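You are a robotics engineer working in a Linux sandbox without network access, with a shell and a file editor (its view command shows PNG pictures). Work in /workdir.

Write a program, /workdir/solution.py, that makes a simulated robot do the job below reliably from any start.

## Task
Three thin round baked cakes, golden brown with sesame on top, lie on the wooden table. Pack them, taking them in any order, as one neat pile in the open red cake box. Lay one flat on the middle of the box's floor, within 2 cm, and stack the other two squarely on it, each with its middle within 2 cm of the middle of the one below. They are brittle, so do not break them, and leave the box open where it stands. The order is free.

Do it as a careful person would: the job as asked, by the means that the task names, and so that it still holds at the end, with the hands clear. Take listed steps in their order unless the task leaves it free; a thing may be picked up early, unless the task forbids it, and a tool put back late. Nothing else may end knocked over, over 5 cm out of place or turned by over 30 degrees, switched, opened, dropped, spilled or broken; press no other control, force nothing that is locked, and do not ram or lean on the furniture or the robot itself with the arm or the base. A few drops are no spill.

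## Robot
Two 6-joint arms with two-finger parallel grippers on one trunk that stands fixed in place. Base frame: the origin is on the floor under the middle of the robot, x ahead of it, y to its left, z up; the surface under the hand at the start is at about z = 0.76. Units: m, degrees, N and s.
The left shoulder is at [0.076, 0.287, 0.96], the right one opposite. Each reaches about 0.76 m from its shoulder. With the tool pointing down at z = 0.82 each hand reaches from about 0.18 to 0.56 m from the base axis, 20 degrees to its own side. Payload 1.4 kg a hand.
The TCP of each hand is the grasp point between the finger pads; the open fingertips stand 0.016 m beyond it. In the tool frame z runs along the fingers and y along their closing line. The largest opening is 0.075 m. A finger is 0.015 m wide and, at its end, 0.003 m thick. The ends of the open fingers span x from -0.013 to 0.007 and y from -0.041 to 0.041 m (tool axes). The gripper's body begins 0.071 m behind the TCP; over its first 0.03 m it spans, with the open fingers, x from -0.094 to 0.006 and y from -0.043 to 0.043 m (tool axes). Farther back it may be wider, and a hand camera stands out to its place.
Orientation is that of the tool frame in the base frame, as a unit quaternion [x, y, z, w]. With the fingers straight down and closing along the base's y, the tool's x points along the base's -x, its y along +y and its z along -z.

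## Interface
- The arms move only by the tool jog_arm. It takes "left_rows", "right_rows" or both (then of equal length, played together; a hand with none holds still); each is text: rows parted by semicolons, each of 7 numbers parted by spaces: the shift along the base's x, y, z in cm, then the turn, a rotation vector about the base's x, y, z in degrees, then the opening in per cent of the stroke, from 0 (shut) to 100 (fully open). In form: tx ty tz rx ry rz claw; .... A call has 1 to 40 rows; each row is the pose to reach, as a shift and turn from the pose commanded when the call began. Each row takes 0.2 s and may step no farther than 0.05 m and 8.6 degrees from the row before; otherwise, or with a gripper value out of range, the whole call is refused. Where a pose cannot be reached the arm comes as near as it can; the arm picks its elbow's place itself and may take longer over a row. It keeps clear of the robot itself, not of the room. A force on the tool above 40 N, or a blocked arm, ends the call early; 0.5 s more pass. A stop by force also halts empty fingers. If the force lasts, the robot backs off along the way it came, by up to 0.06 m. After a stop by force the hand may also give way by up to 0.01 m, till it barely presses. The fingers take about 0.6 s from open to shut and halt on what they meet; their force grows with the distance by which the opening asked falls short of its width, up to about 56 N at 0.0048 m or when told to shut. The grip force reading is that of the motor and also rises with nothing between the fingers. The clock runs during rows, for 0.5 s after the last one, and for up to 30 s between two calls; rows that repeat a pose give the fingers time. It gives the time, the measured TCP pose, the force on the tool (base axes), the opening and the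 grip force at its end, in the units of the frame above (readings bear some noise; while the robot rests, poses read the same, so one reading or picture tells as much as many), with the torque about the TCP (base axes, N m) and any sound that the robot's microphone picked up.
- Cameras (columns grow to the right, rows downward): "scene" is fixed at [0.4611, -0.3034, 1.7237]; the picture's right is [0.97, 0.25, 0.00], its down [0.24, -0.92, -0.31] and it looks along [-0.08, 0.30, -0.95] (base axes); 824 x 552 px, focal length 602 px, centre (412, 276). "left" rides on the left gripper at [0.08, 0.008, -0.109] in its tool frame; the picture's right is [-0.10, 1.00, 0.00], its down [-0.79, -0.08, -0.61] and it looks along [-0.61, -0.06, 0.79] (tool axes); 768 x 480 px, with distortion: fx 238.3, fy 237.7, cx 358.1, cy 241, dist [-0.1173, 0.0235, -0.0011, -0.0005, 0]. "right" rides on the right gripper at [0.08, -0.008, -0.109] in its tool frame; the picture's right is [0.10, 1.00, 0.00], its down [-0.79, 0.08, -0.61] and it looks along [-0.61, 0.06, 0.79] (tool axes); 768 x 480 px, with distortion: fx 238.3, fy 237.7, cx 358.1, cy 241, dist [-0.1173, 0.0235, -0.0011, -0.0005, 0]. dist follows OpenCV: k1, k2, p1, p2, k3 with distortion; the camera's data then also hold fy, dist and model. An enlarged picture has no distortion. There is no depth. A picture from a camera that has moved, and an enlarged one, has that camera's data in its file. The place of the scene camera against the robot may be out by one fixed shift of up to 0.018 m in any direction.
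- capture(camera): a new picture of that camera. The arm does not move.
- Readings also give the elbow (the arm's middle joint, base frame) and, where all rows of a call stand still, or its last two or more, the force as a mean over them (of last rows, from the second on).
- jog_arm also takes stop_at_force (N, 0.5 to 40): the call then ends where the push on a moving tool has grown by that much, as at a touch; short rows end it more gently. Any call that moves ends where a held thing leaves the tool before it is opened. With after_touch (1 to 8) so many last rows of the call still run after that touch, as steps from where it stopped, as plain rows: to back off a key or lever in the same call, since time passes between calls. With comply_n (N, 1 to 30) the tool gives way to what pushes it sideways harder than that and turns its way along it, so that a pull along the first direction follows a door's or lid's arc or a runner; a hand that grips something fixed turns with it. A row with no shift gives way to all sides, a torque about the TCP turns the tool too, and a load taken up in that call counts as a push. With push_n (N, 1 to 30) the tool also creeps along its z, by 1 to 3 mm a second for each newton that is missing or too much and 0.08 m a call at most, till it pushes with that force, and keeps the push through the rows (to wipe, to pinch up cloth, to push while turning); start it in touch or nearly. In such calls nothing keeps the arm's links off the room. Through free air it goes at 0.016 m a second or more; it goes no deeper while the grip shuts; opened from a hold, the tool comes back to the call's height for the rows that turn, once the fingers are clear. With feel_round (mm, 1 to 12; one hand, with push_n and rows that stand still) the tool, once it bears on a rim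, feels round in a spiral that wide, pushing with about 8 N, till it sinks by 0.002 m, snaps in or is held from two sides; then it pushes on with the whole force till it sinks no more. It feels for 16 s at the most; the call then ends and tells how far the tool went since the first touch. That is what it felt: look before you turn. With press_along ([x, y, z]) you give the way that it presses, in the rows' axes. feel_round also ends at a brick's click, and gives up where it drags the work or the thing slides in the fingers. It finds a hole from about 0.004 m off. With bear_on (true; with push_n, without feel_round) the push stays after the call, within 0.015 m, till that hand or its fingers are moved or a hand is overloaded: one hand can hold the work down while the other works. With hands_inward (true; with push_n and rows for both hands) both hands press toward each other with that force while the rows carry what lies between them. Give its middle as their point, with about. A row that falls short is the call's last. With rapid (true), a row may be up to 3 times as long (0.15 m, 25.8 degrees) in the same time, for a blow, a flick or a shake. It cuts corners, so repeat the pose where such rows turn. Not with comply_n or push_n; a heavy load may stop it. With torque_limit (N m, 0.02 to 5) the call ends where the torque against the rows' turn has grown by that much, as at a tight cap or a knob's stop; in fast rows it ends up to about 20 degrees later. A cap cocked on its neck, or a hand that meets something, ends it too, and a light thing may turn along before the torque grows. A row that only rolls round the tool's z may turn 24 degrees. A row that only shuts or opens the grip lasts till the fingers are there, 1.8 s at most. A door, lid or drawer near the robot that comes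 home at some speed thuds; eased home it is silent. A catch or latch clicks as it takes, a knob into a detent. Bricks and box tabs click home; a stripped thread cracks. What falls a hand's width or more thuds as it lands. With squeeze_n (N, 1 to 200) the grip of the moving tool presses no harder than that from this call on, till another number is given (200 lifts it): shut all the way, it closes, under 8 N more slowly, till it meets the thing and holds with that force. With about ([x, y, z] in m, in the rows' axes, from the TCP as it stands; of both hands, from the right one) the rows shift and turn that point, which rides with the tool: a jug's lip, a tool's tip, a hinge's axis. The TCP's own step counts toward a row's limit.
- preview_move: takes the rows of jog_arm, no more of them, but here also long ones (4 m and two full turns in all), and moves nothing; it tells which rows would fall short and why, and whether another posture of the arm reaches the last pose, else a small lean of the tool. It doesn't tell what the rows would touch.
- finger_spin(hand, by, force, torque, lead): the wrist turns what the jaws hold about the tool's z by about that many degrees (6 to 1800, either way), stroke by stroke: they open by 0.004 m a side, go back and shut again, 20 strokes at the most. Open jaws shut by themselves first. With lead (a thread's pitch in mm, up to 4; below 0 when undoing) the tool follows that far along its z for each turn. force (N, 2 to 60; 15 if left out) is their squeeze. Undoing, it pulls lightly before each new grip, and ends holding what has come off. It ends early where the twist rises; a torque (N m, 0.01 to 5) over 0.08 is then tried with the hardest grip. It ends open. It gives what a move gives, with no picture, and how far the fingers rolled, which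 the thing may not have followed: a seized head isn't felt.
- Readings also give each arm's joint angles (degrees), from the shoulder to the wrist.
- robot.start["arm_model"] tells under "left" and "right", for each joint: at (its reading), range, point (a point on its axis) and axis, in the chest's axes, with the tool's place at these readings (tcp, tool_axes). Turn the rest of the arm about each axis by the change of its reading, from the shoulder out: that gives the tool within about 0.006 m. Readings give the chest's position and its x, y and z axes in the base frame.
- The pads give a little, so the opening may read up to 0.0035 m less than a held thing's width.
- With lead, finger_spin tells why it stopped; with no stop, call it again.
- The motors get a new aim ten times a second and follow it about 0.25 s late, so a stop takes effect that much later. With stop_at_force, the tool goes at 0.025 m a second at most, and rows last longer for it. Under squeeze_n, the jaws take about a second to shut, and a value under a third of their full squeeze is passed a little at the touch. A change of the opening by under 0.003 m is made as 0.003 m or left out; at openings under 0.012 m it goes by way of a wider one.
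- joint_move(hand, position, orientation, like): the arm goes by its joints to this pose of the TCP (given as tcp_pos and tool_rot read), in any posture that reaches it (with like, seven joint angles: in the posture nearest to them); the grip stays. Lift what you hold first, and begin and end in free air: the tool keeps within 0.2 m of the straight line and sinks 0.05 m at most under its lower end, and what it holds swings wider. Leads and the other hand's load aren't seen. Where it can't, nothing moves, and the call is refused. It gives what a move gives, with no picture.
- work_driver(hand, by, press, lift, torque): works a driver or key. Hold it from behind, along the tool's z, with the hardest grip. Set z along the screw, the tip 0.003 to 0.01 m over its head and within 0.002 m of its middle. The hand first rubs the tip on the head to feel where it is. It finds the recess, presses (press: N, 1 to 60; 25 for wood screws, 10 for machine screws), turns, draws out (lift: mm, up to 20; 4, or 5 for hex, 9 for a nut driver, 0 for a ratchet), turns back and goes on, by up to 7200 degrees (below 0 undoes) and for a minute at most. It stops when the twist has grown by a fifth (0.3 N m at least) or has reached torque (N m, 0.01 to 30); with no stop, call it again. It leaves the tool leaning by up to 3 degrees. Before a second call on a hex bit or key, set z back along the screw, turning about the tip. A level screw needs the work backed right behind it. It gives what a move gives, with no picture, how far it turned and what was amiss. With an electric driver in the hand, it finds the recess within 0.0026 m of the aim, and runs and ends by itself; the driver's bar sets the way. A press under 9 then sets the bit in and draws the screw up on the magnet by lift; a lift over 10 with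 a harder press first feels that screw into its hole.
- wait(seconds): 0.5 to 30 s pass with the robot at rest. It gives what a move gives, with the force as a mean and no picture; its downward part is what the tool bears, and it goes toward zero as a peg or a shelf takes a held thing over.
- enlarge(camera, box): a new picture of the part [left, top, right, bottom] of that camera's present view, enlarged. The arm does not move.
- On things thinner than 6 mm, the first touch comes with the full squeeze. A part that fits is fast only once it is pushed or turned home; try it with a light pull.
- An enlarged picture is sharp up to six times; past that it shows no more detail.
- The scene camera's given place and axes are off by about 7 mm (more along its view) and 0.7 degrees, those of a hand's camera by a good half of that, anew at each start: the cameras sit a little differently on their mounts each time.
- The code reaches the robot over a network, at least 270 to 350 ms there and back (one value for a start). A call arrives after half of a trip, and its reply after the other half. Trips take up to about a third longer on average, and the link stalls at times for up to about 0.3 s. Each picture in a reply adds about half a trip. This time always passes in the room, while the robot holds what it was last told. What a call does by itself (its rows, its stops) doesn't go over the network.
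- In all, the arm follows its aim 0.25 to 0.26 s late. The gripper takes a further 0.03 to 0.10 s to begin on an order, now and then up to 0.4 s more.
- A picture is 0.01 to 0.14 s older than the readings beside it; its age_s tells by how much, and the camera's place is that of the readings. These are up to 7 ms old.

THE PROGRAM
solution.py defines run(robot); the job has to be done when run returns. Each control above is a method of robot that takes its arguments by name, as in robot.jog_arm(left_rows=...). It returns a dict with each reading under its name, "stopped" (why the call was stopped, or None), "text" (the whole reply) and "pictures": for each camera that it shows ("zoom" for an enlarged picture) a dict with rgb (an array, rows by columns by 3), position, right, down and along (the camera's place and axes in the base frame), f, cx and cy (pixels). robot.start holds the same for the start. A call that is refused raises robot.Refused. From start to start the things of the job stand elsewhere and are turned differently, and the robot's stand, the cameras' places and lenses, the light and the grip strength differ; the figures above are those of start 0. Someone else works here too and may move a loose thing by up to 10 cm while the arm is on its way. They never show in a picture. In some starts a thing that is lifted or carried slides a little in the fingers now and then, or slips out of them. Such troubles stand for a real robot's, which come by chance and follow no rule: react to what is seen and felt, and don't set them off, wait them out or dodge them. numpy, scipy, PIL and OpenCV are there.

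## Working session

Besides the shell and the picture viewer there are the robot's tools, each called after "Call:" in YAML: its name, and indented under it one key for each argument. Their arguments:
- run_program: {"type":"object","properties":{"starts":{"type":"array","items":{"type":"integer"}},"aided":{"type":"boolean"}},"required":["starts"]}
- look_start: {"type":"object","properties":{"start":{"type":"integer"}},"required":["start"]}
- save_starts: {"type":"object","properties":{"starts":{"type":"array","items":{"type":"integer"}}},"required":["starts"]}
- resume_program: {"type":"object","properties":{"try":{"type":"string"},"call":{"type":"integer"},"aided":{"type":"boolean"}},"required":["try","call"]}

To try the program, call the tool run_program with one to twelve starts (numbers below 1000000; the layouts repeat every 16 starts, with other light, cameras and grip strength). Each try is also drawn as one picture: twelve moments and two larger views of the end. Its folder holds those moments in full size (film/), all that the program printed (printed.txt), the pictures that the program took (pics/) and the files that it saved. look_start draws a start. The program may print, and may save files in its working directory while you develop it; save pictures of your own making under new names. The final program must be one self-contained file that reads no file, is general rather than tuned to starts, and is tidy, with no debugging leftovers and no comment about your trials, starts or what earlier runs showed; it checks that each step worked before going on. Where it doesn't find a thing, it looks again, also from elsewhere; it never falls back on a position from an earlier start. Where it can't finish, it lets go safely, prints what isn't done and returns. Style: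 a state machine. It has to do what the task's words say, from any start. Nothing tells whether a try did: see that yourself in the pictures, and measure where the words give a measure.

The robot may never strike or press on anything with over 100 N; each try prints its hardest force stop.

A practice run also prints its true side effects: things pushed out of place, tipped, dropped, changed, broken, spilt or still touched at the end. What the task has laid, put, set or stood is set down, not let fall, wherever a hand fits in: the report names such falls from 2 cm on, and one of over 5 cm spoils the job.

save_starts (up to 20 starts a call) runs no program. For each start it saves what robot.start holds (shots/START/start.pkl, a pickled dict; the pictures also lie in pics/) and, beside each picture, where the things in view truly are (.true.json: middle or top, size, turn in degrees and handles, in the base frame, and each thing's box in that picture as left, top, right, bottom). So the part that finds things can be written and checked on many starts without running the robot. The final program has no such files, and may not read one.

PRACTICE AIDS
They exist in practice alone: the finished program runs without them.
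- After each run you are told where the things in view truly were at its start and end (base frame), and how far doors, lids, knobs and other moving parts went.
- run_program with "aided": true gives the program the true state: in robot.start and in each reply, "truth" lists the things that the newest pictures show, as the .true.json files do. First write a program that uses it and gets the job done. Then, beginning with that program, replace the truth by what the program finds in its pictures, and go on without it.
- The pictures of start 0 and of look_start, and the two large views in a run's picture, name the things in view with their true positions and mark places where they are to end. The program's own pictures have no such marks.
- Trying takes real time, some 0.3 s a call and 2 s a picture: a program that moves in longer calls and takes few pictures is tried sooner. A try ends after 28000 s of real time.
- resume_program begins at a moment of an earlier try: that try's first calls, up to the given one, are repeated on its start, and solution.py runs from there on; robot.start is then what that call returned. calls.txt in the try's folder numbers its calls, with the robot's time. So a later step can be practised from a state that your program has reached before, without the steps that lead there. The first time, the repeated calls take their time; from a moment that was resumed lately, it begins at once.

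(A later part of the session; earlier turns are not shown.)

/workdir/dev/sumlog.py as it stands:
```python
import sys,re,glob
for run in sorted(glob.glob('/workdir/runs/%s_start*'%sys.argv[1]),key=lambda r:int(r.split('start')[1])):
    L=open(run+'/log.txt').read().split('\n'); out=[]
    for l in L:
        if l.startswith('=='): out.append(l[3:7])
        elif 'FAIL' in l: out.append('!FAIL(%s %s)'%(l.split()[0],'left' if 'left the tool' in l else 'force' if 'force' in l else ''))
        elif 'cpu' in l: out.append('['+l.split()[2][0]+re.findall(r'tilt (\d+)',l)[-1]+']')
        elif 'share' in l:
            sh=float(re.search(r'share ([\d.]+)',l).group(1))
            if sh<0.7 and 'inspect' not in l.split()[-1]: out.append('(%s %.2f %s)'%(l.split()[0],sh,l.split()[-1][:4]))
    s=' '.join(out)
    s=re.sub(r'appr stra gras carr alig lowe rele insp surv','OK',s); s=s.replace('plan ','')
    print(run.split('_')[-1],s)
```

Call:
run_program:
  starts: [24,25,26,27,28,29,30,31,32,33,34,35]

```text
start 24: the program ran to its end; ended at 187 s after 100 calls; force stops 0; side effects: none; picture: runs/020_start24/film.png
truly, at the start (base frame, m): baked cake middle [0.343, 0.183, 0.768], turned 3.0 degrees; cake box top [0.571, 0.054, 0.761], turned -85.0 degrees; baked cake middle [0.333, 0.071, 0.768], turned 156.0 degrees; baked cake middle [0.477, -0.156, 0.768], turned -106.0 degrees; cake box middle [0.571, 0.054, 0.785], turned -85.0 degrees; cake box lid middle [0.669, 0.063, 0.903], turned to 98.1 degrees (shut 0.0, open 105.0)
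truly, at the end (base frame, m): baked cake middle [0.571, 0.055, 0.77], turned -102.0 degrees; cake box top [0.571, 0.054, 0.761], turned -85.0 degrees; baked cake middle [0.57, 0.054, 0.786], turned 144.0 degrees; baked cake middle [0.57, 0.052, 0.801], turned 1.0 degrees
truly, parts that move: cake box lid turns from 0 (shut) to 105 (open) degrees: 98.1 at the start, 98.1 to 98.1 on the way, 98.1 at the end

start 25: the program ran to its end; ended at 167 s after 93 calls; force stops 0; side effects: none; picture: runs/020_start25/film.png
truly, at the start (base frame, m): baked cake middle [0.355, 0.094, 0.768], turned 178.0 degrees; cake box top [0.674, -0.018, 0.761], turned -85.0 degrees; baked cake middle [0.474, 0.112, 0.768], turned -21.0 degrees; baked cake middle [0.424, -0.181, 0.768], turned -45.0 degrees; cake box middle [0.674, -0.018, 0.785], turned -85.0 degrees
truly, at the end (base frame, m): baked cake middle [0.678, -0.017, 0.77], turned -56.0 degrees; cake box top [0.674, -0.018, 0.761], turned -85.0 degrees; baked cake middle [0.679, -0.014, 0.786], turned -28.0 degrees; baked cake middle [0.682, -0.016, 0.801], turned 168.0 degrees
truly, parts that move: cake box lid turns from 0 (shut) to 105 (open) degrees: 98.1 at the start, 98.1 to 98.1 on the way, 98.1 at the end

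start 26: the program ran to its end; ended at 209 s after 112 calls; force stops 0; side effects: none; picture: runs/020_start26/film.png
truly, at the start (base frame, m): baked cake middle [0.45, 0.103, 0.768], turned -35.0 degrees; cake box top [0.64, -0.002, 0.761], turned -128.0 degrees; baked cake middle [0.385, -0.067, 0.768], turned -163.0 degrees; baked cake middle [0.422, -0.165, 0.768], turned 82.0 degrees
truly, at the end (base frame, m): baked cake middle [0.64, -0.003, 0.77], turned -36.0 degrees; cake box top [0.64, -0.002, 0.761], turned -128.0 degrees; baked cake middle [0.642, -0.003, 0.786], turned 90.0 degrees; baked cake middle [0.646, -0.001, 0.801], turned -164.0 degrees
truly, parts that move: cake box lid turns from 0 (shut) to 105 (open) degrees: 98.1 at the start, 98.1 to 98.1 on the way, 98.1 at the end

start 27: the program ran to its end; ended at 188 s after 106 calls; force stops 0; side effects: none; picture: runs/020_start27/film.png
truly, at the start (base frame, m): baked cake middle [0.358, 0.097, 0.768], turned -93.0 degrees; cake box top [0.629, -0.047, 0.761], turned -53.0 degrees; baked cake middle [0.389, -0.068, 0.768], turned 100.0 degrees; baked cake middle [0.422, -0.254, 0.768], turned -41.0 degrees; dough tray middle [0.632, 0.514, 0.776], turned 6.0 degrees; plastic sheet middle [0.658, 0.459, 0.779], its own corners [[0.443, 0.648, 0.804], [0.494, 0.225, 0.766], [0.854, 0.249, 0.801], [0.816, 0.705, 0.798]], 93% lying open; dough log middle [0.614, 0.61, 0.775]; cake box middle [0.629, -0.047, 0.785], turned -53.0 degrees; dough log middle [0.607, 0.681, 0.776]
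truly, at the end (base frame, m): baked cake middle [0.634, -0.044, 0.77], turned -20.0 degrees; cake box top [0.629, -0.047, 0.761], turned -53.0 degrees; baked cake middle [0.637, -0.043, 0.786], turned 88.0 degrees; baked cake middle [0.634, -0.045, 0.801], turned -109.0 degrees; dough log middle [0.614, 0.61, 0.775]; dough tray middle [0.632, 0.514, 0.776], turned 6.0 degrees; dough log middle [0.607, 0.681, 0.776]; raw cake middle [0.599, -0.744, 0.777]; plastic sheet middle [0.658, 0.459, 0.779], its own corners [[0.443, 0.648, 0.804], [0.494, 0.225, 0.766], [0.854, 0.249, 0.801], [0.816, 0.705, 0.798]], 93% lying open
truly, parts that move: cake box lid turns from 0 (shut) to 105 (open) degrees: 98.1 at the start, 98.1 to 98.1 on the way, 98.1 at the end

start 28: the program ran to its end; ended at 163 s after 91 calls; force stops 0; side effects: none; picture: runs/020_start28/film.png
truly, at the start (base frame, m): baked cake middle [0.341, 0.121, 0.768], turned 99.0 degrees; cake box top [0.643, -0.036, 0.761], turned 16.0 degrees; baked cake middle [0.396, -0.045, 0.768], turned -78.0 degrees; baked cake middle [0.354, -0.197, 0.768], turned 15.0 degrees; cake box lid middle [0.616, 0.058, 0.903], turned to 98.1 degrees (shut 0.0, open 105.0); cake box middle [0.643, -0.036, 0.785], turned 16.0 degrees
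truly, at the end (base frame, m): baked cake middle [0.645, -0.034, 0.77], turned -92.0 degrees; cake box top [0.643, -0.036, 0.761], turned 16.0 degrees; baked cake middle [0.648, -0.029, 0.786], turned -3.0 degrees; baked cake middle [0.653, -0.028, 0.801], turned 92.0 degrees
truly, parts that move: cake box lid turns from 0 (shut) to 105 (open) degrees: 98.1 at the start, 98.1 to 98.1 on the way, 98.1 at the end

start 29: the program ran to its end; ended at 161 s after 91 calls; force stops 0; side effects: none; picture: runs/020_start29/film.png
truly, at the start (base frame, m): baked cake middle [0.4, 0.175, 0.768], turned 33.0 degrees; cake box top [0.646, 0.024, 0.761], turned 14.0 degrees; baked cake middle [0.393, 0.066, 0.768], turned 25.0 degrees; baked cake middle [0.356, -0.311, 0.768], turned 131.0 degrees; cake box middle [0.646, 0.024, 0.785], turned 14.0 degrees; cake box lid middle [0.622, 0.119, 0.903], turned to 98.1 degrees (shut 0.0, open 105.0)
truly, at the end (base frame, m): baked cake middle [0.65, 0.023, 0.77], turned 0.0 degrees; cake box top [0.646, 0.024, 0.761], turned 14.0 degrees; baked cake middle [0.649, 0.021, 0.786], turned 31.0 degrees; baked cake middle [0.651, 0.026, 0.801], turned 125.0 degrees
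truly, parts that move: cake box lid turns from 0 (shut) to 105 (open) degrees: 98.1 at the start, 98.1 to 98.1 on the way, 98.1 at the end

start 30: the program ran to its end; ended at 235 s after 129 calls; force stops 0; side effects: none; picture: runs/020_start30/film.png
truly, at the start (base frame, m): baked cake middle [0.334, 0.16, 0.768], turned -28.0 degrees; cake box top [0.536, 0.009, 0.761], turned 146.0 degrees; baked cake middle [0.336, -0.057, 0.768], turned 114.0 degrees; baked cake middle [0.389, -0.212, 0.768], turned -169.0 degrees; cake box lid middle [0.481, -0.072, 0.903], turned to 98.1 degrees (shut 0.0, open 105.0); cake box middle [0.536, 0.009, 0.785], turned 146.0 degrees
truly, at the end (base frame, m): baked cake middle [0.534, 0.01, 0.77], turned -5.0 degrees; cake box top [0.536, 0.009, 0.761], turned 146.0 degrees; baked cake middle [0.533, 0.008, 0.786], turned -149.0 degrees; baked cake middle [0.537, 0.007, 0.801], turned 123.0 degrees
truly, parts that move: cake box lid turns from 0 (shut) to 105 (open) degrees: 98.1 at the start, 98.1 to 98.1 on the way, 98.1 at the end

start 31: the program ran to its end; ended at 188 s after 98 calls; force stops 0; side effects: none; picture: runs/020_start31/film.png
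truly, at the start (base frame, m): baked cake middle [0.336, 0.041, 0.768], turned -75.0 degrees; cake box top [0.613, -0.016, 0.761], turned -32.0 degrees; baked cake middle [0.377, -0.12, 0.768], turned 75.0 degrees; baked cake middle [0.483, -0.283, 0.768], turned -125.0 degrees; cake box lid middle [0.665, 0.067, 0.903], turned to 98.1 degrees (shut 0.0, open 105.0); cake box middle [0.613, -0.016, 0.785], turned -32.0 degrees
truly, at the end (base frame, m): baked cake middle [0.618, -0.017, 0.77], turned 70.0 degrees; cake box top [0.613, -0.016, 0.761], turned -32.0 degrees; baked cake middle [0.617, -0.016, 0.786], turned -113.0 degrees; baked cake middle [0.618, -0.016, 0.801], turned -87.0 degrees; dough log middle [0.613, 0.56, 0.775]; dough log middle [0.607, 0.631, 0.776]; dough tray middle [0.632, 0.464, 0.776], turned 6.0 degrees
truly, parts that move: cake box lid turns from 0 (shut) to 105 (open) degrees: 98.1 at the start, 98.1 to 98.1 on the way, 98.1 at the end

start 32: the program ran to its end; ended at 191 s after 104 calls; force stops 0; side effects: none; picture: runs/020_start32/film.png
truly, at the start (base frame, m): baked cake middle [0.354, 0.189, 0.768], turned -10.0 degrees; cake box top [0.581, 0.028, 0.761], turned -149.0 degrees; baked cake middle [0.357, 0.083, 0.768], turned -22.0 degrees; baked cake middle [0.359, -0.318, 0.768], turned -102.0 degrees; cake box lid middle [0.631, -0.056, 0.903], turned to 98.1 degrees (shut 0.0, open 105.0); cake box middle [0.581, 0.028, 0.785], turned -149.0 degrees
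truly, at the end (base frame, m): baked cake middle [0.585, 0.029, 0.77], turned -20.0 degrees; cake box top [0.581, 0.028, 0.761], turned -149.0 degrees; baked cake middle [0.585, 0.03, 0.786], turned -19.0 degrees; baked cake middle [0.583, 0.03, 0.801], turned -90.0 degrees
truly, parts that move: cake box lid turns from 0 (shut) to 105 (open) degrees: 98.1 at the start, 98.1 to 98.1 on the way, 98.1 at the end

start 33: the program ran to its end; ended at 173 s after 89 calls; force stops 0; side effects: none; picture: runs/020_start33/film.png
truly, at the start (base frame, m): baked cake middle [0.336, 0.113, 0.768], turned -162.0 degrees; cake box top [0.624, -0.047, 0.761], turned 148.0 degrees; baked cake middle [0.327, -0.03, 0.768], turned 143.0 degrees; baked cake middle [0.43, -0.221, 0.768], turned -10.0 degrees; cake box lid middle [0.572, -0.131, 0.903], turned to 98.1 degrees (shut 0.0, open 105.0); cake box middle [0.624, -0.047, 0.785], turned 148.0 degrees
truly, at the end (base frame, m): baked cake middle [0.626, -0.048, 0.77], turned 163.0 degrees; cake box top [0.624, -0.047, 0.761], turned 148.0 degrees; baked cake middle [0.623, -0.047, 0.786], turned -135.0 degrees; baked cake middle [0.623, -0.046, 0.801], turned -15.0 degrees; dough tray middle [0.632, 0.464, 0.776], turned 6.0 degrees
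truly, parts that move: cake box lid turns from 0 (shut) to 105 (open) degrees: 98.1 at the start, 98.1 to 98.1 on the way, 98.1 at the end

start 34: the program ran to its end; ended at 211 s after 118 calls; force stops 0; side effects: none; picture: runs/020_start34/film.png
truly, at the start (base frame, m): baked cake middle [0.347, 0.149, 0.768], turned -70.0 degrees; cake box top [0.674, 0.049, 0.761], turned 31.0 degrees; baked cake middle [0.421, -0.018, 0.768], turned 135.0 degrees; baked cake middle [0.435, -0.217, 0.768], turned -112.0 degrees; cake box lid middle [0.623, 0.132, 0.903], turned to 98.1 degrees (shut 0.0, open 105.0)
truly, at the end (base frame, m): baked cake middle [0.683, 0.049, 0.77], turned 125.0 degrees; cake box top [0.674, 0.049, 0.761], turned 31.0 degrees; baked cake middle [0.678, 0.05, 0.786], turned -99.0 degrees; baked cake middle [0.678, 0.054, 0.801], turned -83.0 degrees
truly, parts that move: cake box lid turns from 0 (shut) to 105 (open) degrees: 98.1 at the start, 98.1 to 98.1 on the way, 98.1 at the end

start 35: the program ran to its end; ended at 265 s after 143 calls; force stops 0; side effects: none; picture: runs/020_start35/film.png
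truly, at the start (base frame, m): baked cake middle [0.305, 0.194, 0.768], turned -58.0 degrees; cake box top [0.664, 0.058, 0.761], turned -54.0 degrees; baked cake middle [0.354, 0.075, 0.768], turned 156.0 degrees; baked cake middle [0.334, -0.199, 0.768], turned -150.0 degrees
truly, at the end (base frame, m): baked cake middle [0.665, 0.06, 0.77], turned -39.0 degrees; cake box top [0.664, 0.058, 0.761], turned -54.0 degrees; baked cake middle [0.667, 0.061, 0.786], turned -180.0 degrees; baked cake middle [0.669, 0.061, 0.801], turned -102.0 degrees; dough tray middle [0.632, 0.564, 0.776], turned 6.0 degrees; dough log middle [0.614, 0.66, 0.775]; plastic sheet middle [0.658, 0.509, 0.779], its own corners [[0.443, 0.698, 0.804], [0.494, 0.275, 0.766], [0.854, 0.299, 0.801], [0.816, 0.755, 0.798]], 93% lying open; raw cake middle [0.599, -0.694, 0.777]
truly, parts that move: cake box lid turns from 0 (shut) to 105 (open) degrees: 98.1 at the start, 98.1 to 98.1 on the way, 98.1 at the end
```

```bash
cd /workdir/dev; python3 sumlog.py 020; cat ../runs/020_start*/printed.txt | sort | uniq -c | head; python3 err.py 020 | tail -2
```

```text
start24 surv [r40] gaug [r40] appr stra (cake 0.01 o004) with surv [r40] OK [r40] OK [l30] gaug [l30] OK [l30] fini
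start25 surv [r45] gaug [r50] OK [r50] OK [r50] appr stra gras carr alig lowe rele insp (box 0.68 o031) surv [r50] fini
start26 surv [l45] gaug [l45] OK [l45] appr stra gras carr !FAIL(t93.6 left) with surv [l45] OK [r50] gaug [r45] OK [r45] fini
start27 surv [r35] gaug [r40] OK [r45] OK [r45] appr stra gras !FAIL(t131.8 left) with surv [r45] OK [r45] fini
start28 surv [r45] gaug [r40] OK [r45] OK [r45] OK [r45] fini
start29 surv [r50] gaug [r50] OK [r50] OK [r50] appr stra (cake 0.66 o027) gras carr alig lowe rele insp surv [r50] fini
start30 surv [l30] gaug [l25] appr stra gras !FAIL(t36.5 left) with surv [l30] appr stra gras !FAIL(t65.4 left) with surv [l30] OK [l40] OK [l50] OK [l50] fini
start31 surv [r40] gaug [r40] appr stra gras carr alig (box 0.68 o009) lowe rele insp surv [r40] OK [r40] appr stra (cake 0.20 o025) with surv [r40] appr stra gras carr alig lowe rele insp (box 0.67 o034) surv [r40] fini
start32 surv [l35] gaug [l30] appr stra (cake 0.12 o004) with surv [l30] OK [l35] OK [r40] gaug [r40] OK [r40] fini
start33 surv [l50] gaug [l45] OK [l45] OK [l45] OK [l45] fini
start34 surv [r60] gaug [r55] appr stra (cake 0.62 o005) (cake 0.69 o006) gras carr alig lowe rele insp surv [r60] appr stra (cake 0.68 o018) gras carr alig (box 0.69 o021) lowe rele insp surv [r58] appr stra gras carr !FAIL(t151.1 left) with surv [r58] OK [r58] fini
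start35 surv [l40] gaug [l45] appr stra gras !FAIL(t38.0 left) with surv [l50] appr stra gras !FAIL(t68.1 left) with surv [l50] OK [l45] OK [l45] appr stra gras !FAIL(t205.6 left) with surv [l50] appr (box 0.00 o039) stra gras carr alig lowe rele insp (box 0.66 o047) surv [l50] fini
mean [  2.2   0.5   1.5   0.5   0.1   0.1   1.7 137.3] sd [2.5 1.7 0.9 0.9 1.7 0.2 2.3 5.6]
[[1.0, 0.13, 0.48, 0.22, -0.13, -0.37], [0.13, 1.0, 0.17, -0.05, 0.15, -0.11]]
```

```bash
cd /workdir/runs; for s in 26 34 35 30 27; do echo "--- $s"; grep -B5 -A6 FAIL 020_start$s/log.txt | grep -v "^    cake\|found at\|^==" | cut -c1-260; done
```

```text
--- 26
  t85.9 l n1  at [382.2 -50.8 777.5] lag [-1.4 -0.4  2.6] [-0.3 -0.  -0. ] F [-2.4, 2.9, 1.0] w 0.0676 6.4  {'squeeze_n': 4.0} 
  t88.6 l n9  at [379.2 -46.1 846.3] lag [ -3.3   4.8 -11.9] [1.3 1.  0. ] F [0.0, -0.1, -5.2] w 0.0676 5.6   
   held [ 9.1  0.  15.7] place [641.8   5.8 777. ] 45
  t93.6 l n16 FAIL at [571.2 -70.1 864.6] lag [-64.1 -79.4   6.4] [-0.3 -0.4 -0.7] F [6.6, -5.1, 0.7] w 0.0367 0.2   ['stopped in row 12 (left hand): the held thing left the tool; the commanded pose is now the']
  t95.9 l n1  at [571.1 -70.1 864.4] lag [-0.1  0.  -0.2] [0.1 0.  0.2] F [0.4, 0.2, 0.0] w 0.0749 0.1   
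  t96.9 l n1  at [571.1 -70.2 864.3] lag [ 0.  -0.1 -0.1] [-0.  0. -0.] F [0.9, -0.9, 0.4] w 0.0749 0.0   
  t102.3 l n21  at [269.1 519.5 999.5] lag [-0.9 -0.5 -0.5] [ 0.4 -0.1  0. ] F [-2.0, -3.9, -3.5] w 0.0749 0.0   
--- 34
  t144.1 r n1  at [357.4 155.7 778.5] lag [-2.2  1.1  3.9] [ 0.7 -0.2 -0.2] F [-1.6, -2.9, 0.8] w 0.0676 6.0  {'squeeze_n': 4.0} 
  t146.7 r n9  at [356.2 151.3 843.7] lag [ -1.8  -4.3 -14.2] [-1.5  0.9  0.2] F [-0.2, -0.2, -2.2] w 0.0676 5.6   
   held [10.  -0.  16.6] place [695.3  57.  793. ] 58
  t151.1 r n23 FAIL at [452.2  64.5 841.9] lag [-238.9    9.9  -14.5] [-3.   6.3  5.3] F [1.2, 1.2, -2.2] w 0.0398 0.1   ['stopped in row 9 (right hand): the held thing left the tool; the commanded pose is now the']
  t152.9 r n1  at [451.8  64.9 841.8] lag [-0.4  0.4 -0.1] [0. 0. 0.] F [-0.9, 0.0, 0.4] w 0.0745 0.1   
  t154.1 r n2  at [448.8  62.6 849.9] lag [ -3.   -2.3 -10.1] [-0.8  0.9  0. ] F [-1.9, -1.1, -3.8] w 0.0745 0.0   
  t159.1 r n19  at [ 268.7 -515.7  999.6] lag [-1.3  4.3 -0.4] [ 0.2 -0.3  0.1] F [-0.4, 0.6, -1.6] w 0.0745 0.0   
--- 35
  t30.2 l n1  at [326.1 109.  775.4] lag [-2.5  1.7 -0.3] [-0.1  0.4  0.1] F [-1.5, 0.7, 2.7] w 0.0749 0.1   
  t31.6 l n1  at [326.8 109.1 776.1] lag [-1.8  1.8 -2.1] [-0.2  0.5  0.1] F [-0.9, 1.5, -0.9] w 0.0749 0.0   
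  t34.0 l n1  at [326.5 108.6 776.2] lag [-2.1  1.3 -2. ] [-0.2  0.4 -0.1] F [-0.1, 0.8, -0.6] w 0.0678 5.5  {'squeeze_n': 4.0} 
  t38.0 l n9 FAIL at [326.6 108.9 854.2] lag [-2.1  2.  -4. ] [ 0.5  0.7 -0. ] F [-0.2, -0.3, 0.6] w 0.0371 0.0   ['stopped in row 9 (left hand): the held thing left the tool; the commanded pose is now the ']
   held [ 6.2  0.  16.6] place [647.7  81.5 761. ] 45
  t39.8 l n1  at [326.8 109.1 854.2] lag [0.2 0.2 0. ] [0. 0. 0.] F [0.4, -0.3, -0.5] w 0.0746 0.1   
  t40.9 l n1  at [324.5 111.3 853.7] lag [-2.3  2.2 -6.3] [0.4 0.6 0. ] F [-1.4, 0.4, -3.9] w 0.0746 0.1   
  t44.8 l n14  at [269.  518.1 999.5] lag [-1.  -1.9 -0.5] [ 0.1 -0.4 -0.4] F [-2.8, -3.5, -2.9] w 0.0746 0.0   
--
  t61.8 l n4  at [324.4 110.  782.1] lag [0.9 1.3 1.6] [-0.4 -0.1  0.1] F [-2.8, 1.8, 0.3] w 0.0746 0.1   
  t63.8 l n1  at [324.1 109.7 777.3] lag [-1.2  2.3  0.8] [0.2 0.6 0.1] F [-1.6, 2.2, 1.7] w 0.0746 0.1   
  t65.7 l n1  at [324.5 109.2 776.6] lag [-0.8  1.8  0.1] [ 0.   0.3 -0.1] F [-1.6, 1.2, 1.9] w 0.0672 7.0  {'squeeze_n': 4.0} 
  t68.1 l n9 FAIL at [322.8 110.4 815.6] lag [ -3.2   1.6 -42.3] [ 0.4  0.7 -0.1] F [0.0, 0.3, 0.5] w 0.0486 0.0   ['stopped in row 5 (left hand): the held thing left the tool; the commanded pose is now the ']
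   held [ 7.8  0.  16.1] place [647.7  81.5 761. ] 50
  t69.8 l n1  at [323.3 111.  815.8] lag [0.5 0.6 0.2] [-0.   0.   0.1] F [-0.7, -0.7, -0.2] w 0.0749 0.0   
  t71.4 l n4  at [320.9 112.9 855.7] lag [-2.4  1.9 -4.3] [ 0.4  0.4 -0. ] F [-0.1, -0.4, -3.7] w 0.0749 0.0   
  t75.4 l n14  at [269.9 518.2 999. ] lag [-0.1 -1.8 -1. ] [-0.2 -0.2 -0.1] F [-2.5, -3.0, -2.1] w 0.0749 0.0   
--
  t198.5 l n4  at [ 301.5 -169.7  783.9] lag [3.3 1.1 6.3] [-0.5 -0.8  0. ] F [-2.2, 5.4, 1.3] w 0.0749 0.0   
  t200.6 l n1  at [ 301.2 -169.9  778. ] lag [2.5 0.7 5.8] [-0.4 -0.6 -0.1] F [-2.6, 4.5, 0.6] w 0.0749 0.0   
  t203.0 l n1  at [ 301.6 -170.8  778.6] lag [ 2.9 -0.2  6.4] [-0.5 -0.7 -0.1] F [-2.6, 4.6, 0.7] w 0.0678 5.6  {'squeeze_n': 4.0} 
  t205.6 l n9 FAIL at [ 301.4 -165.5  824.9] lag [ -0.6   3.8 -33.3] [ 1.2  0.9 -0. ] F [-0.4, 1.0, -0.4] w 0.0493 0.0   ['stopped in row 7 (left hand): the held thing left the tool; the commanded pose is now the ']
   held [10.9  0.  15.5] place [646.8  85.1 793. ] 45
  t207.3 l n1  at [ 301.7 -165.3  825. ] lag [0.3 0.2 0.1] [0.  0.  0.1] F [1.3, -1.3, -0.1] w 0.0746 0.0   
  t208.8 l n3  at [ 300.4 -162.3  850. ] lag [ -1.3   3.  -10. ] [0.7 0.3 0. ] F [2.3, -4.1, -3.1] w 0.0746 0.1   
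  t214.1 l n21  at [ 271.1  518.3 1000.2] lag [ 1.1 -1.7  0.2] [ 0.2 -0.3  0.1] F [-5.7, -3.9, -5.0] w 0.0746 0.1   
--- 30
  t30.2 l n1  at [330.5 152.5 778.4] lag [-2.6  2.3  0.1] [-0.2  0.4 -0.3] F [-1.6, 1.6, 1.9] w 0.075 0.0   
  t31.6 l n1  at [333.2 151.7 778.7] lag [-2.4  1.5  0.4] [-0.2  0.3 -0.3] F [-2.3, 1.8, 0.9] w 0.075 0.0   
  t33.6 l n1  at [335.  151.3 778.8] lag [-0.6  1.1  0.5] [-0.1  0.3 -0.1] F [-2.5, 1.4, 0.8] w 0.0673 7.3  {'squeeze_n': 4.0} 
  t36.5 l n9 FAIL at [331.2 153.6 831.6] lag [ -2.3   1.8 -27.9] [0.2 0.8 0.3] F [-0.3, 0.0, 0.8] w 0.0456 0.0   ['stopped in row 7 (left hand): the held thing left the tool; the commanded pose is now the ']
   held [10.6 -0.  15.8] place [539.    2.7 761. ] 25
  t38.1 l n1  at [331.3 153.8 831.7] lag [0.1 0.2 0.1] [ 0.1 -0.   0. ] F [-0.8, 0.4, -0.9] w 0.0747 0.1   
  t39.5 l n3  at [329.7 154.4 856. ] lag [-1.6  0.6 -4. ] [ 0.4  0.5 -0.2] F [-2.0, 1.8, -1.6] w 0.0747 0.1   
  t43.2 l n13  at [270.7 519.7 998.1] lag [ 0.7 -0.3 -1.9] [ 0.2 -0.2 -0.7] F [-3.2, -3.3, -1.9] w 0.0747 0.1   
--
  t59.5 l n4  at [333.3 161.8 782.6] lag [-0.7  2.   0.8] [ 0.1 -0.5 -0.5] F [-2.3, 2.1, 0.9] w 0.0747 0.1   
  t60.9 l n1  at [335.3 161.2 783. ] lag [-1.   1.4  1.2] [ 0.1 -0.5 -0.4] F [-2.6, 2.4, 1.5] w 0.0747 0.0   
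  t63.5 l n1  at [335.8 160.9 781.6] lag [-0.5  1.1  1.4] [-0.1 -0.4 -0.2] F [-1.7, 1.2, 1.2] w 0.0679 6.6  {'squeeze_n': 4.0} 
  t65.4 l n8 FAIL at [332.6 163.4 827.4] lag [ -2.9   1.1 -32. ] [0.1 0.5 0.2] F [-2.4, 0.5, -0.4] w 0.0546 0.0   ['stopped in row 6 (left hand): the held thing left the tool; the commanded pose is now the ']
   held [11.9  0.  18. ] place [539.    2.7 761. ] 30
  t67.0 l n1  at [332.6 163.8 827.2] lag [ 0.   0.4 -0.2] [0. 0. 0.] F [-0.1, 0.2, 0.4] w 0.0747 0.2   
  t68.5 l n3  at [330.1 165.7 855.4] lag [-2.5  1.9 -4.6] [0.2 0.7 0.1] F [1.9, -1.2, -3.1] w 0.0747 0.0   
  t72.2 l n13  at [270.5 519.3 997.5] lag [ 0.5 -0.7 -2.5] [-0.1 -0.1 -0.4] F [-3.2, -3.6, -2.4] w 0.0747 0.1   
--- 27
  t123.3 r n1  at [327.6  89.7 782.6] lag [-0.   1.1  3.7] [ 0.3 -0.4 -0.3] F [-2.4, -4.5, 1.7] w 0.0749 0.1   
  t125.3 r n1  at [326.3  89.2 776.5] lag [-2.  -1.7  2.4] [-0.3 -0.1 -0.5] F [-2.3, -2.9, 1.8] w 0.0749 0.2   
  t127.8 r n1  at [326.9  90.5 776.8] lag [-1.4 -0.4  2.7] [-0.2 -0.1 -0.1] F [-1.0, -1.5, 0.3] w 0.0678 6.8  {'squeeze_n': 4.0} 
  t131.8 r n9 FAIL at [326.5  90.2 849. ] lag [-1.6 -2.  -9.3] [-0.9  0.6 -0. ] F [0.2, 0.3, -0.1] w 0.039 0.0   ['stopped in row 9 (right hand): the held thing left the tool; the commanded pose is now the']
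   held [ 7.3  0.  16.3] place [608.8 -48.9 793. ] 45
  t133.6 r n1  at [326.9  89.9 849. ] lag [ 0.4 -0.3  0. ] [0. 0. 0.] F [-0.2, -0.7, 0.1] w 0.0749 0.0   
  t134.6 r n1  at [324.7  86.7 850.5] lag [-2.2 -3.2 -9.5] [-1.   0.7 -0.1] F [0.2, -0.6, -3.3] w 0.0749 0.1   
  t139.5 r n19  at [ 269.2 -519.   999.7] lag [-0.8  1.  -0.3] [ 0.3 -0.2  0.1] F [-2.4, 2.8, -2.8] w 0.0749 0.0   
```

Call:
run_program:
  starts: [36,37,38,39,40,41,42,43,44,45,46,47]

```text
start 36: the program ran to its end; ended at 369 s after 204 calls; force stops 0; side effects: none; picture: runs/021_start36/film.png
truly, at the start (base frame, m): baked cake middle [0.475, 0.197, 0.768], turned -98.0 degrees; cake box top [0.674, 0.002, 0.761], turned -141.0 degrees; baked cake middle [0.434, -0.069, 0.768], turned 168.0 degrees; baked cake middle [0.367, -0.255, 0.768], turned -178.0 degrees
truly, at the end (base frame, m): baked cake middle [0.679, 0.002, 0.77], turned 172.0 degrees; cake box top [0.674, 0.002, 0.761], turned -141.0 degrees; baked cake middle [0.679, -0.002, 0.786], turned -116.0 degrees; baked cake middle [0.685, 0.001, 0.801], turned 149.0 degrees
truly, parts that move: cake box lid turns from 0 (shut) to 105 (open) degrees: 98.1 at the start, 98.1 to 98.1 on the way, 98.1 at the end

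start 37: the program ran to its end; ended at 165 s after 92 calls; force stops 0; side effects: none; picture: runs/021_start37/film.png
truly, at the start (base frame, m): baked cake middle [0.368, 0.161, 0.768], turned 95.0 degrees; cake box top [0.59, -0.018, 0.761], turned -44.0 degrees; baked cake middle [0.383, 0.036, 0.768], turned 46.0 degrees; baked cake middle [0.429, -0.27, 0.768], turned 68.0 degrees; cake box middle [0.59, -0.018, 0.785], turned -44.0 degrees; cake box lid middle [0.658, 0.052, 0.903], turned to 98.1 degrees (shut 0.0, open 105.0)
truly, at the end (base frame, m): baked cake middle [0.59, -0.017, 0.77], turned 85.0 degrees; cake box top [0.59, -0.018, 0.761], turned -44.0 degrees; baked cake middle [0.594, -0.014, 0.786], turned 33.0 degrees; baked cake middle [0.593, -0.019, 0.801], turned 87.0 degrees
truly, parts that move: cake box lid turns from 0 (shut) to 105 (open) degrees: 98.1 at the start, 98.1 to 98.1 on the way, 98.1 at the end

start 38: the program ran to its end; ended at 177 s after 90 calls; force stops 0; side effects: none; picture: runs/021_start38/film.png
truly, at the start (base frame, m): baked cake middle [0.376, 0.104, 0.768], turned 130.0 degrees; cake box top [0.657, -0.033, 0.761], turned 149.0 degrees; baked cake middle [0.344, -0.097, 0.768], turned -26.0 degrees; baked cake middle [0.342, -0.228, 0.768], turned 96.0 degrees; cake box lid middle [0.606, -0.117, 0.903], turned to 98.1 degrees (shut 0.0, open 105.0); cake box middle [0.657, -0.033, 0.785], turned 149.0 degrees
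truly, at the end (base frame, m): baked cake middle [0.655, -0.032, 0.77], turned 133.0 degrees; cake box top [0.657, -0.033, 0.761], turned 149.0 degrees; baked cake middle [0.655, -0.032, 0.786], turned -13.0 degrees; baked cake middle [0.654, -0.03, 0.801], turned 105.0 degrees
truly, parts that move: cake box lid turns from 0 (shut) to 105 (open) degrees: 98.1 at the start, 98.1 to 98.1 on the way, 98.1 at the end

start 39: the program ran to its end; ended at 197 s after 106 calls; force stops 0; side effects: none; picture: runs/021_start39/film.png
truly, at the start (base frame, m): baked cake middle [0.354, 0.097, 0.768], turned -91.0 degrees; cake box top [0.707, 0.018, 0.761], turned 173.0 degrees; baked cake middle [0.328, -0.035, 0.768], turned -9.0 degrees; baked cake middle [0.374, -0.135, 0.768], turned 131.0 degrees; cake box lid middle [0.696, -0.08, 0.903], turned to 98.1 degrees (shut 0.0, open 105.0); cake box middle [0.707, 0.018, 0.785], turned 173.0 degrees
truly, at the end (base frame, m): baked cake middle [0.708, 0.023, 0.77], turned -68.0 degrees; cake box top [0.707, 0.018, 0.761], turned 173.0 degrees; baked cake middle [0.71, 0.021, 0.786], turned 31.0 degrees; baked cake middle [0.704, 0.022, 0.801], turned 134.0 degrees
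truly, parts that move: cake box lid turns from 0 (shut) to 105 (open) degrees: 98.1 at the start, 98.1 to 98.1 on the way, 98.1 at the end

start 40: the program ran to its end; ended at 163 s after 90 calls; force stops 0; side effects: none; picture: runs/021_start40/film.png
truly, at the start (base frame, m): baked cake middle [0.343, 0.183, 0.768], turned 4.0 degrees; cake box top [0.571, 0.054, 0.761], turned -85.0 degrees; baked cake middle [0.333, 0.071, 0.768], turned 156.0 degrees; baked cake middle [0.477, -0.156, 0.768], turned -106.0 degrees; cake box middle [0.571, 0.054, 0.785], turned -85.0 degrees; cake box lid middle [0.669, 0.063, 0.903], turned to 98.1 degrees (shut 0.0, open 105.0)
truly, at the end (base frame, m): baked cake middle [0.573, 0.054, 0.77], turned 6.0 degrees; cake box top [0.571, 0.054, 0.761], turned -85.0 degrees; baked cake middle [0.574, 0.054, 0.786], turned 171.0 degrees; baked cake middle [0.573, 0.053, 0.801], turned -90.0 degrees
truly, parts that move: cake box lid turns from 0 (shut) to 105 (open) degrees: 98.1 at the start, 98.1 to 98.1 on the way, 98.1 at the end

start 41: the program ran to its end; ended at 199 s after 105 calls; force stops 0; side effects: none; picture: runs/021_start41/film.png
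truly, at the start (base frame, m): baked cake middle [0.355, 0.094, 0.768], turned 178.0 degrees; cake box top [0.674, -0.018, 0.761], turned -85.0 degrees; baked cake middle [0.474, 0.112, 0.768], turned -21.0 degrees; baked cake middle [0.424, -0.181, 0.768], turned -45.0 degrees; cake box middle [0.674, -0.018, 0.785], turned -85.0 degrees
truly, at the end (base frame, m): baked cake middle [0.678, -0.014, 0.77], turned -57.0 degrees; cake box top [0.674, -0.018, 0.761], turned -85.0 degrees; baked cake middle [0.678, -0.011, 0.786], turned -30.0 degrees; baked cake middle [0.68, -0.014, 0.801], turned 157.0 degrees
truly, parts that move: cake box lid turns from 0 (shut) to 105 (open) degrees: 98.1 at the start, 98.1 to 98.1 on the way, 98.1 at the end

start 42: the program ran to its end; ended at 193 s after 100 calls; force stops 0; side effects: none; picture: runs/021_start42/film.png
truly, at the start (base frame, m): baked cake middle [0.45, 0.103, 0.768], turned -35.0 degrees; cake box top [0.64, -0.002, 0.761], turned -128.0 degrees; baked cake middle [0.385, -0.067, 0.768], turned -163.0 degrees; baked cake middle [0.422, -0.165, 0.768], turned 82.0 degrees; cake box middle [0.64, -0.002, 0.785], turned -128.0 degrees; cake box lid middle [0.718, -0.062, 0.903], turned to 98.1 degrees (shut 0.0, open 105.0)
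truly, at the end (base frame, m): baked cake middle [0.638, 0.0, 0.77], turned -35.0 degrees; cake box top [0.64, -0.002, 0.761], turned -128.0 degrees; baked cake middle [0.638, 0.002, 0.786], turned -145.0 degrees; baked cake middle [0.642, 0.001, 0.801], turned 82.0 degrees
truly, parts that move: cake box lid turns from 0 (shut) to 105 (open) degrees: 98.1 at the start, 98.1 to 98.1 on the way, 98.1 at the end

start 43: the program ran to its end; ended at 166 s after 87 calls; force stops 0; side effects: none; picture: runs/021_start43/film.png
truly, at the start (base frame, m): baked cake middle [0.358, 0.097, 0.768], turned -93.0 degrees; cake box top [0.629, -0.047, 0.761], turned -53.0 degrees; baked cake middle [0.389, -0.068, 0.768], turned 100.0 degrees; baked cake middle [0.422, -0.254, 0.768], turned -41.0 degrees; cake box middle [0.629, -0.047, 0.785], turned -53.0 degrees
truly, at the end (base frame, m): baked cake middle [0.632, -0.044, 0.77], turned -20.0 degrees; cake box top [0.629, -0.047, 0.761], turned -53.0 degrees; baked cake middle [0.633, -0.043, 0.786], turned 89.0 degrees; baked cake middle [0.633, -0.043, 0.801], turned -92.0 degrees; dough log middle [0.614, 0.61, 0.775]; dough tray middle [0.632, 0.514, 0.776], turned 6.0 degrees; dough log middle [0.607, 0.681, 0.776]
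truly, parts that move: cake box lid turns from 0 (shut) to 105 (open) degrees: 98.1 at the start, 98.1 to 98.1 on the way, 98.1 at the end

start 44: the program ran to its end; ended at 183 s after 100 calls; force stops 0; side effects: none; picture: runs/021_start44/film.png
truly, at the start (base frame, m): baked cake middle [0.341, 0.121, 0.768], turned 99.0 degrees; cake box top [0.643, -0.036, 0.761], turned 16.0 degrees; baked cake middle [0.396, -0.045, 0.768], turned -78.0 degrees; baked cake middle [0.354, -0.197, 0.768], turned 15.0 degrees; cake box lid middle [0.616, 0.058, 0.903], turned to 98.1 degrees (shut 0.0, open 105.0); cake box middle [0.643, -0.036, 0.785], turned 16.0 degrees
truly, at the end (base frame, m): baked cake middle [0.644, -0.039, 0.77], turned -79.0 degrees; cake box top [0.643, -0.036, 0.761], turned 16.0 degrees; baked cake middle [0.646, -0.034, 0.786], turned -2.0 degrees; baked cake middle [0.652, -0.03, 0.801], turned 88.0 degrees
truly, parts that move: cake box lid turns from 0 (shut) to 105 (open) degrees: 98.1 at the start, 98.1 to 98.1 on the way, 98.1 at the end

start 45: the program ran to its end; ended at 168 s after 92 calls; force stops 0; side effects: none; picture: runs/021_start45/film.png
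truly, at the start (base frame, m): baked cake middle [0.4, 0.175, 0.768], turned 33.0 degrees; cake box top [0.646, 0.024, 0.761], turned 14.0 degrees; baked cake middle [0.393, 0.066, 0.768], turned 25.0 degrees; baked cake middle [0.356, -0.311, 0.768], turned 131.0 degrees; cake box lid middle [0.622, 0.119, 0.903], turned to 98.1 degrees (shut 0.0, open 105.0); cake box middle [0.646, 0.024, 0.785], turned 14.0 degrees
truly, at the end (base frame, m): baked cake middle [0.652, 0.023, 0.77], turned 0.0 degrees; cake box top [0.646, 0.024, 0.761], turned 14.0 degrees; baked cake middle [0.652, 0.021, 0.786], turned 30.0 degrees; baked cake middle [0.656, 0.027, 0.801], turned 128.0 degrees
truly, parts that move: cake box lid turns from 0 (shut) to 105 (open) degrees: 98.1 at the start, 98.1 to 98.1 on the way, 98.1 at the end

start 46: the program ran to its end; ended at 177 s after 91 calls; force stops 0; side effects: none; picture: runs/021_start46/film.png
truly, at the start (base frame, m): baked cake middle [0.334, 0.16, 0.768], turned -28.0 degrees; cake box top [0.536, 0.009, 0.761], turned 146.0 degrees; baked cake middle [0.336, -0.057, 0.768], turned 114.0 degrees; baked cake middle [0.389, -0.212, 0.768], turned -169.0 degrees; cake box lid middle [0.481, -0.072, 0.903], turned to 98.1 degrees (shut 0.0, open 105.0); cake box middle [0.536, 0.009, 0.785], turned 146.0 degrees
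truly, at the end (base frame, m): baked cake middle [0.535, 0.008, 0.77], turned -26.0 degrees; cake box top [0.536, 0.009, 0.761], turned 146.0 degrees; baked cake middle [0.541, 0.005, 0.786], turned 121.0 degrees; baked cake middle [0.539, 0.006, 0.801], turned -144.0 degrees
truly, parts that move: cake box lid turns from 0 (shut) to 105 (open) degrees: 98.1 at the start, 98.1 to 98.1 on the way, 98.1 at the end

start 47: the program ran to its end; ended at 159 s after 86 calls; force stops 0; side effects: none; picture: runs/021_start47/film.png
truly, at the start (base frame, m): baked cake middle [0.336, 0.041, 0.768], turned -75.0 degrees; cake box top [0.613, -0.016, 0.761], turned -32.0 degrees; baked cake middle [0.377, -0.12, 0.768], turned 75.0 degrees; baked cake middle [0.483, -0.283, 0.768], turned -125.0 degrees; cake box middle [0.613, -0.016, 0.785], turned -32.0 degrees; cake box lid middle [0.665, 0.067, 0.903], turned to 98.1 degrees (shut 0.0, open 105.0)
truly, at the end (base frame, m): baked cake middle [0.621, -0.014, 0.77], turned 72.0 degrees; cake box top [0.614, -0.016, 0.761], turned -32.0 degrees; baked cake middle [0.618, -0.016, 0.786], turned -113.0 degrees; baked cake middle [0.617, -0.015, 0.801], turned -88.0 degrees; dough log middle [0.613, 0.56, 0.775]; dough log middle [0.607, 0.631, 0.776]; dough tray middle [0.632, 0.464, 0.776], turned 6.0 degrees
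truly, parts that move: cake box lid turns from 0 (shut) to 105 (open) degrees: 98.1 at the start, 98.1 to 98.1 on the way, 98.1 at the end
```

```bash
cd /workdir/dev; python3 sumlog.py 021; cat ../runs/021_start*/printed.txt | sort | uniq -c | head -3
```

```text
start36 surv [r55] gaug [r50] appr stra gras !FAIL(t35.6 left) with surv [r55] appr stra gras !FAIL(t68.6 left) with surv [r55] appr stra gras !FAIL(t103.3 left) with surv [r55] appr stra gras !FAIL(t137.9 left) with surv [r55] appr stra gras !FAIL(t170.3 left) with surv [r55] appr stra gras !FAIL(t200.4 left) with surv [r55] appr stra gras carr alig (box 0.63 o039) lowe rele insp surv [l55] gaug [l55] OK [r55] OK [r55] fini
start37 surv [r35] gaug [r35] OK [r40] OK [l40] gaug [l40] OK [l40] fini
start38 surv [l50] gaug [l50] OK [l50] OK [l50] OK [l50] fini
start39 surv [l55] gaug [l58] OK [l60] appr stra gras !FAIL(t86.8 left) with surv [l60] OK [l60] OK [l60] fini
start40 surv [l30] gaug [l30] OK [l30] OK [r40] gaug [r40] OK [r40] fini
start41 surv [r50] gaug [r50] OK [r50] appr stra gras !FAIL(t87.5 left) with surv [r50] OK [r50] appr stra (cake 0.69 o031) gras carr alig lowe rele insp surv [r50] fini
start42 surv [l50] gaug [l45] OK [l45] appr stra (cake 0.29 o014) with surv [l45] OK [l45] OK [l45] fini
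start43 surv [r50] gaug [r40] OK [r45] OK [r45] OK [r45] fini
start44 surv [r45] gaug [r40] appr stra (cake 0.09 o004) with surv [r45] OK [r40] OK [r45] OK [r45] fini
start45 surv [r45] gaug [r50] OK [r50] OK [r50] appr stra (cake 0.68 o027) gras carr alig lowe rele insp surv [r50] fini
start46 surv [l25] gaug [l25] OK [l50] OK [l40] OK [l40] fini
start47 surv [r45] gaug [r40] OK [r40] OK [r40] OK [r40] fini
```

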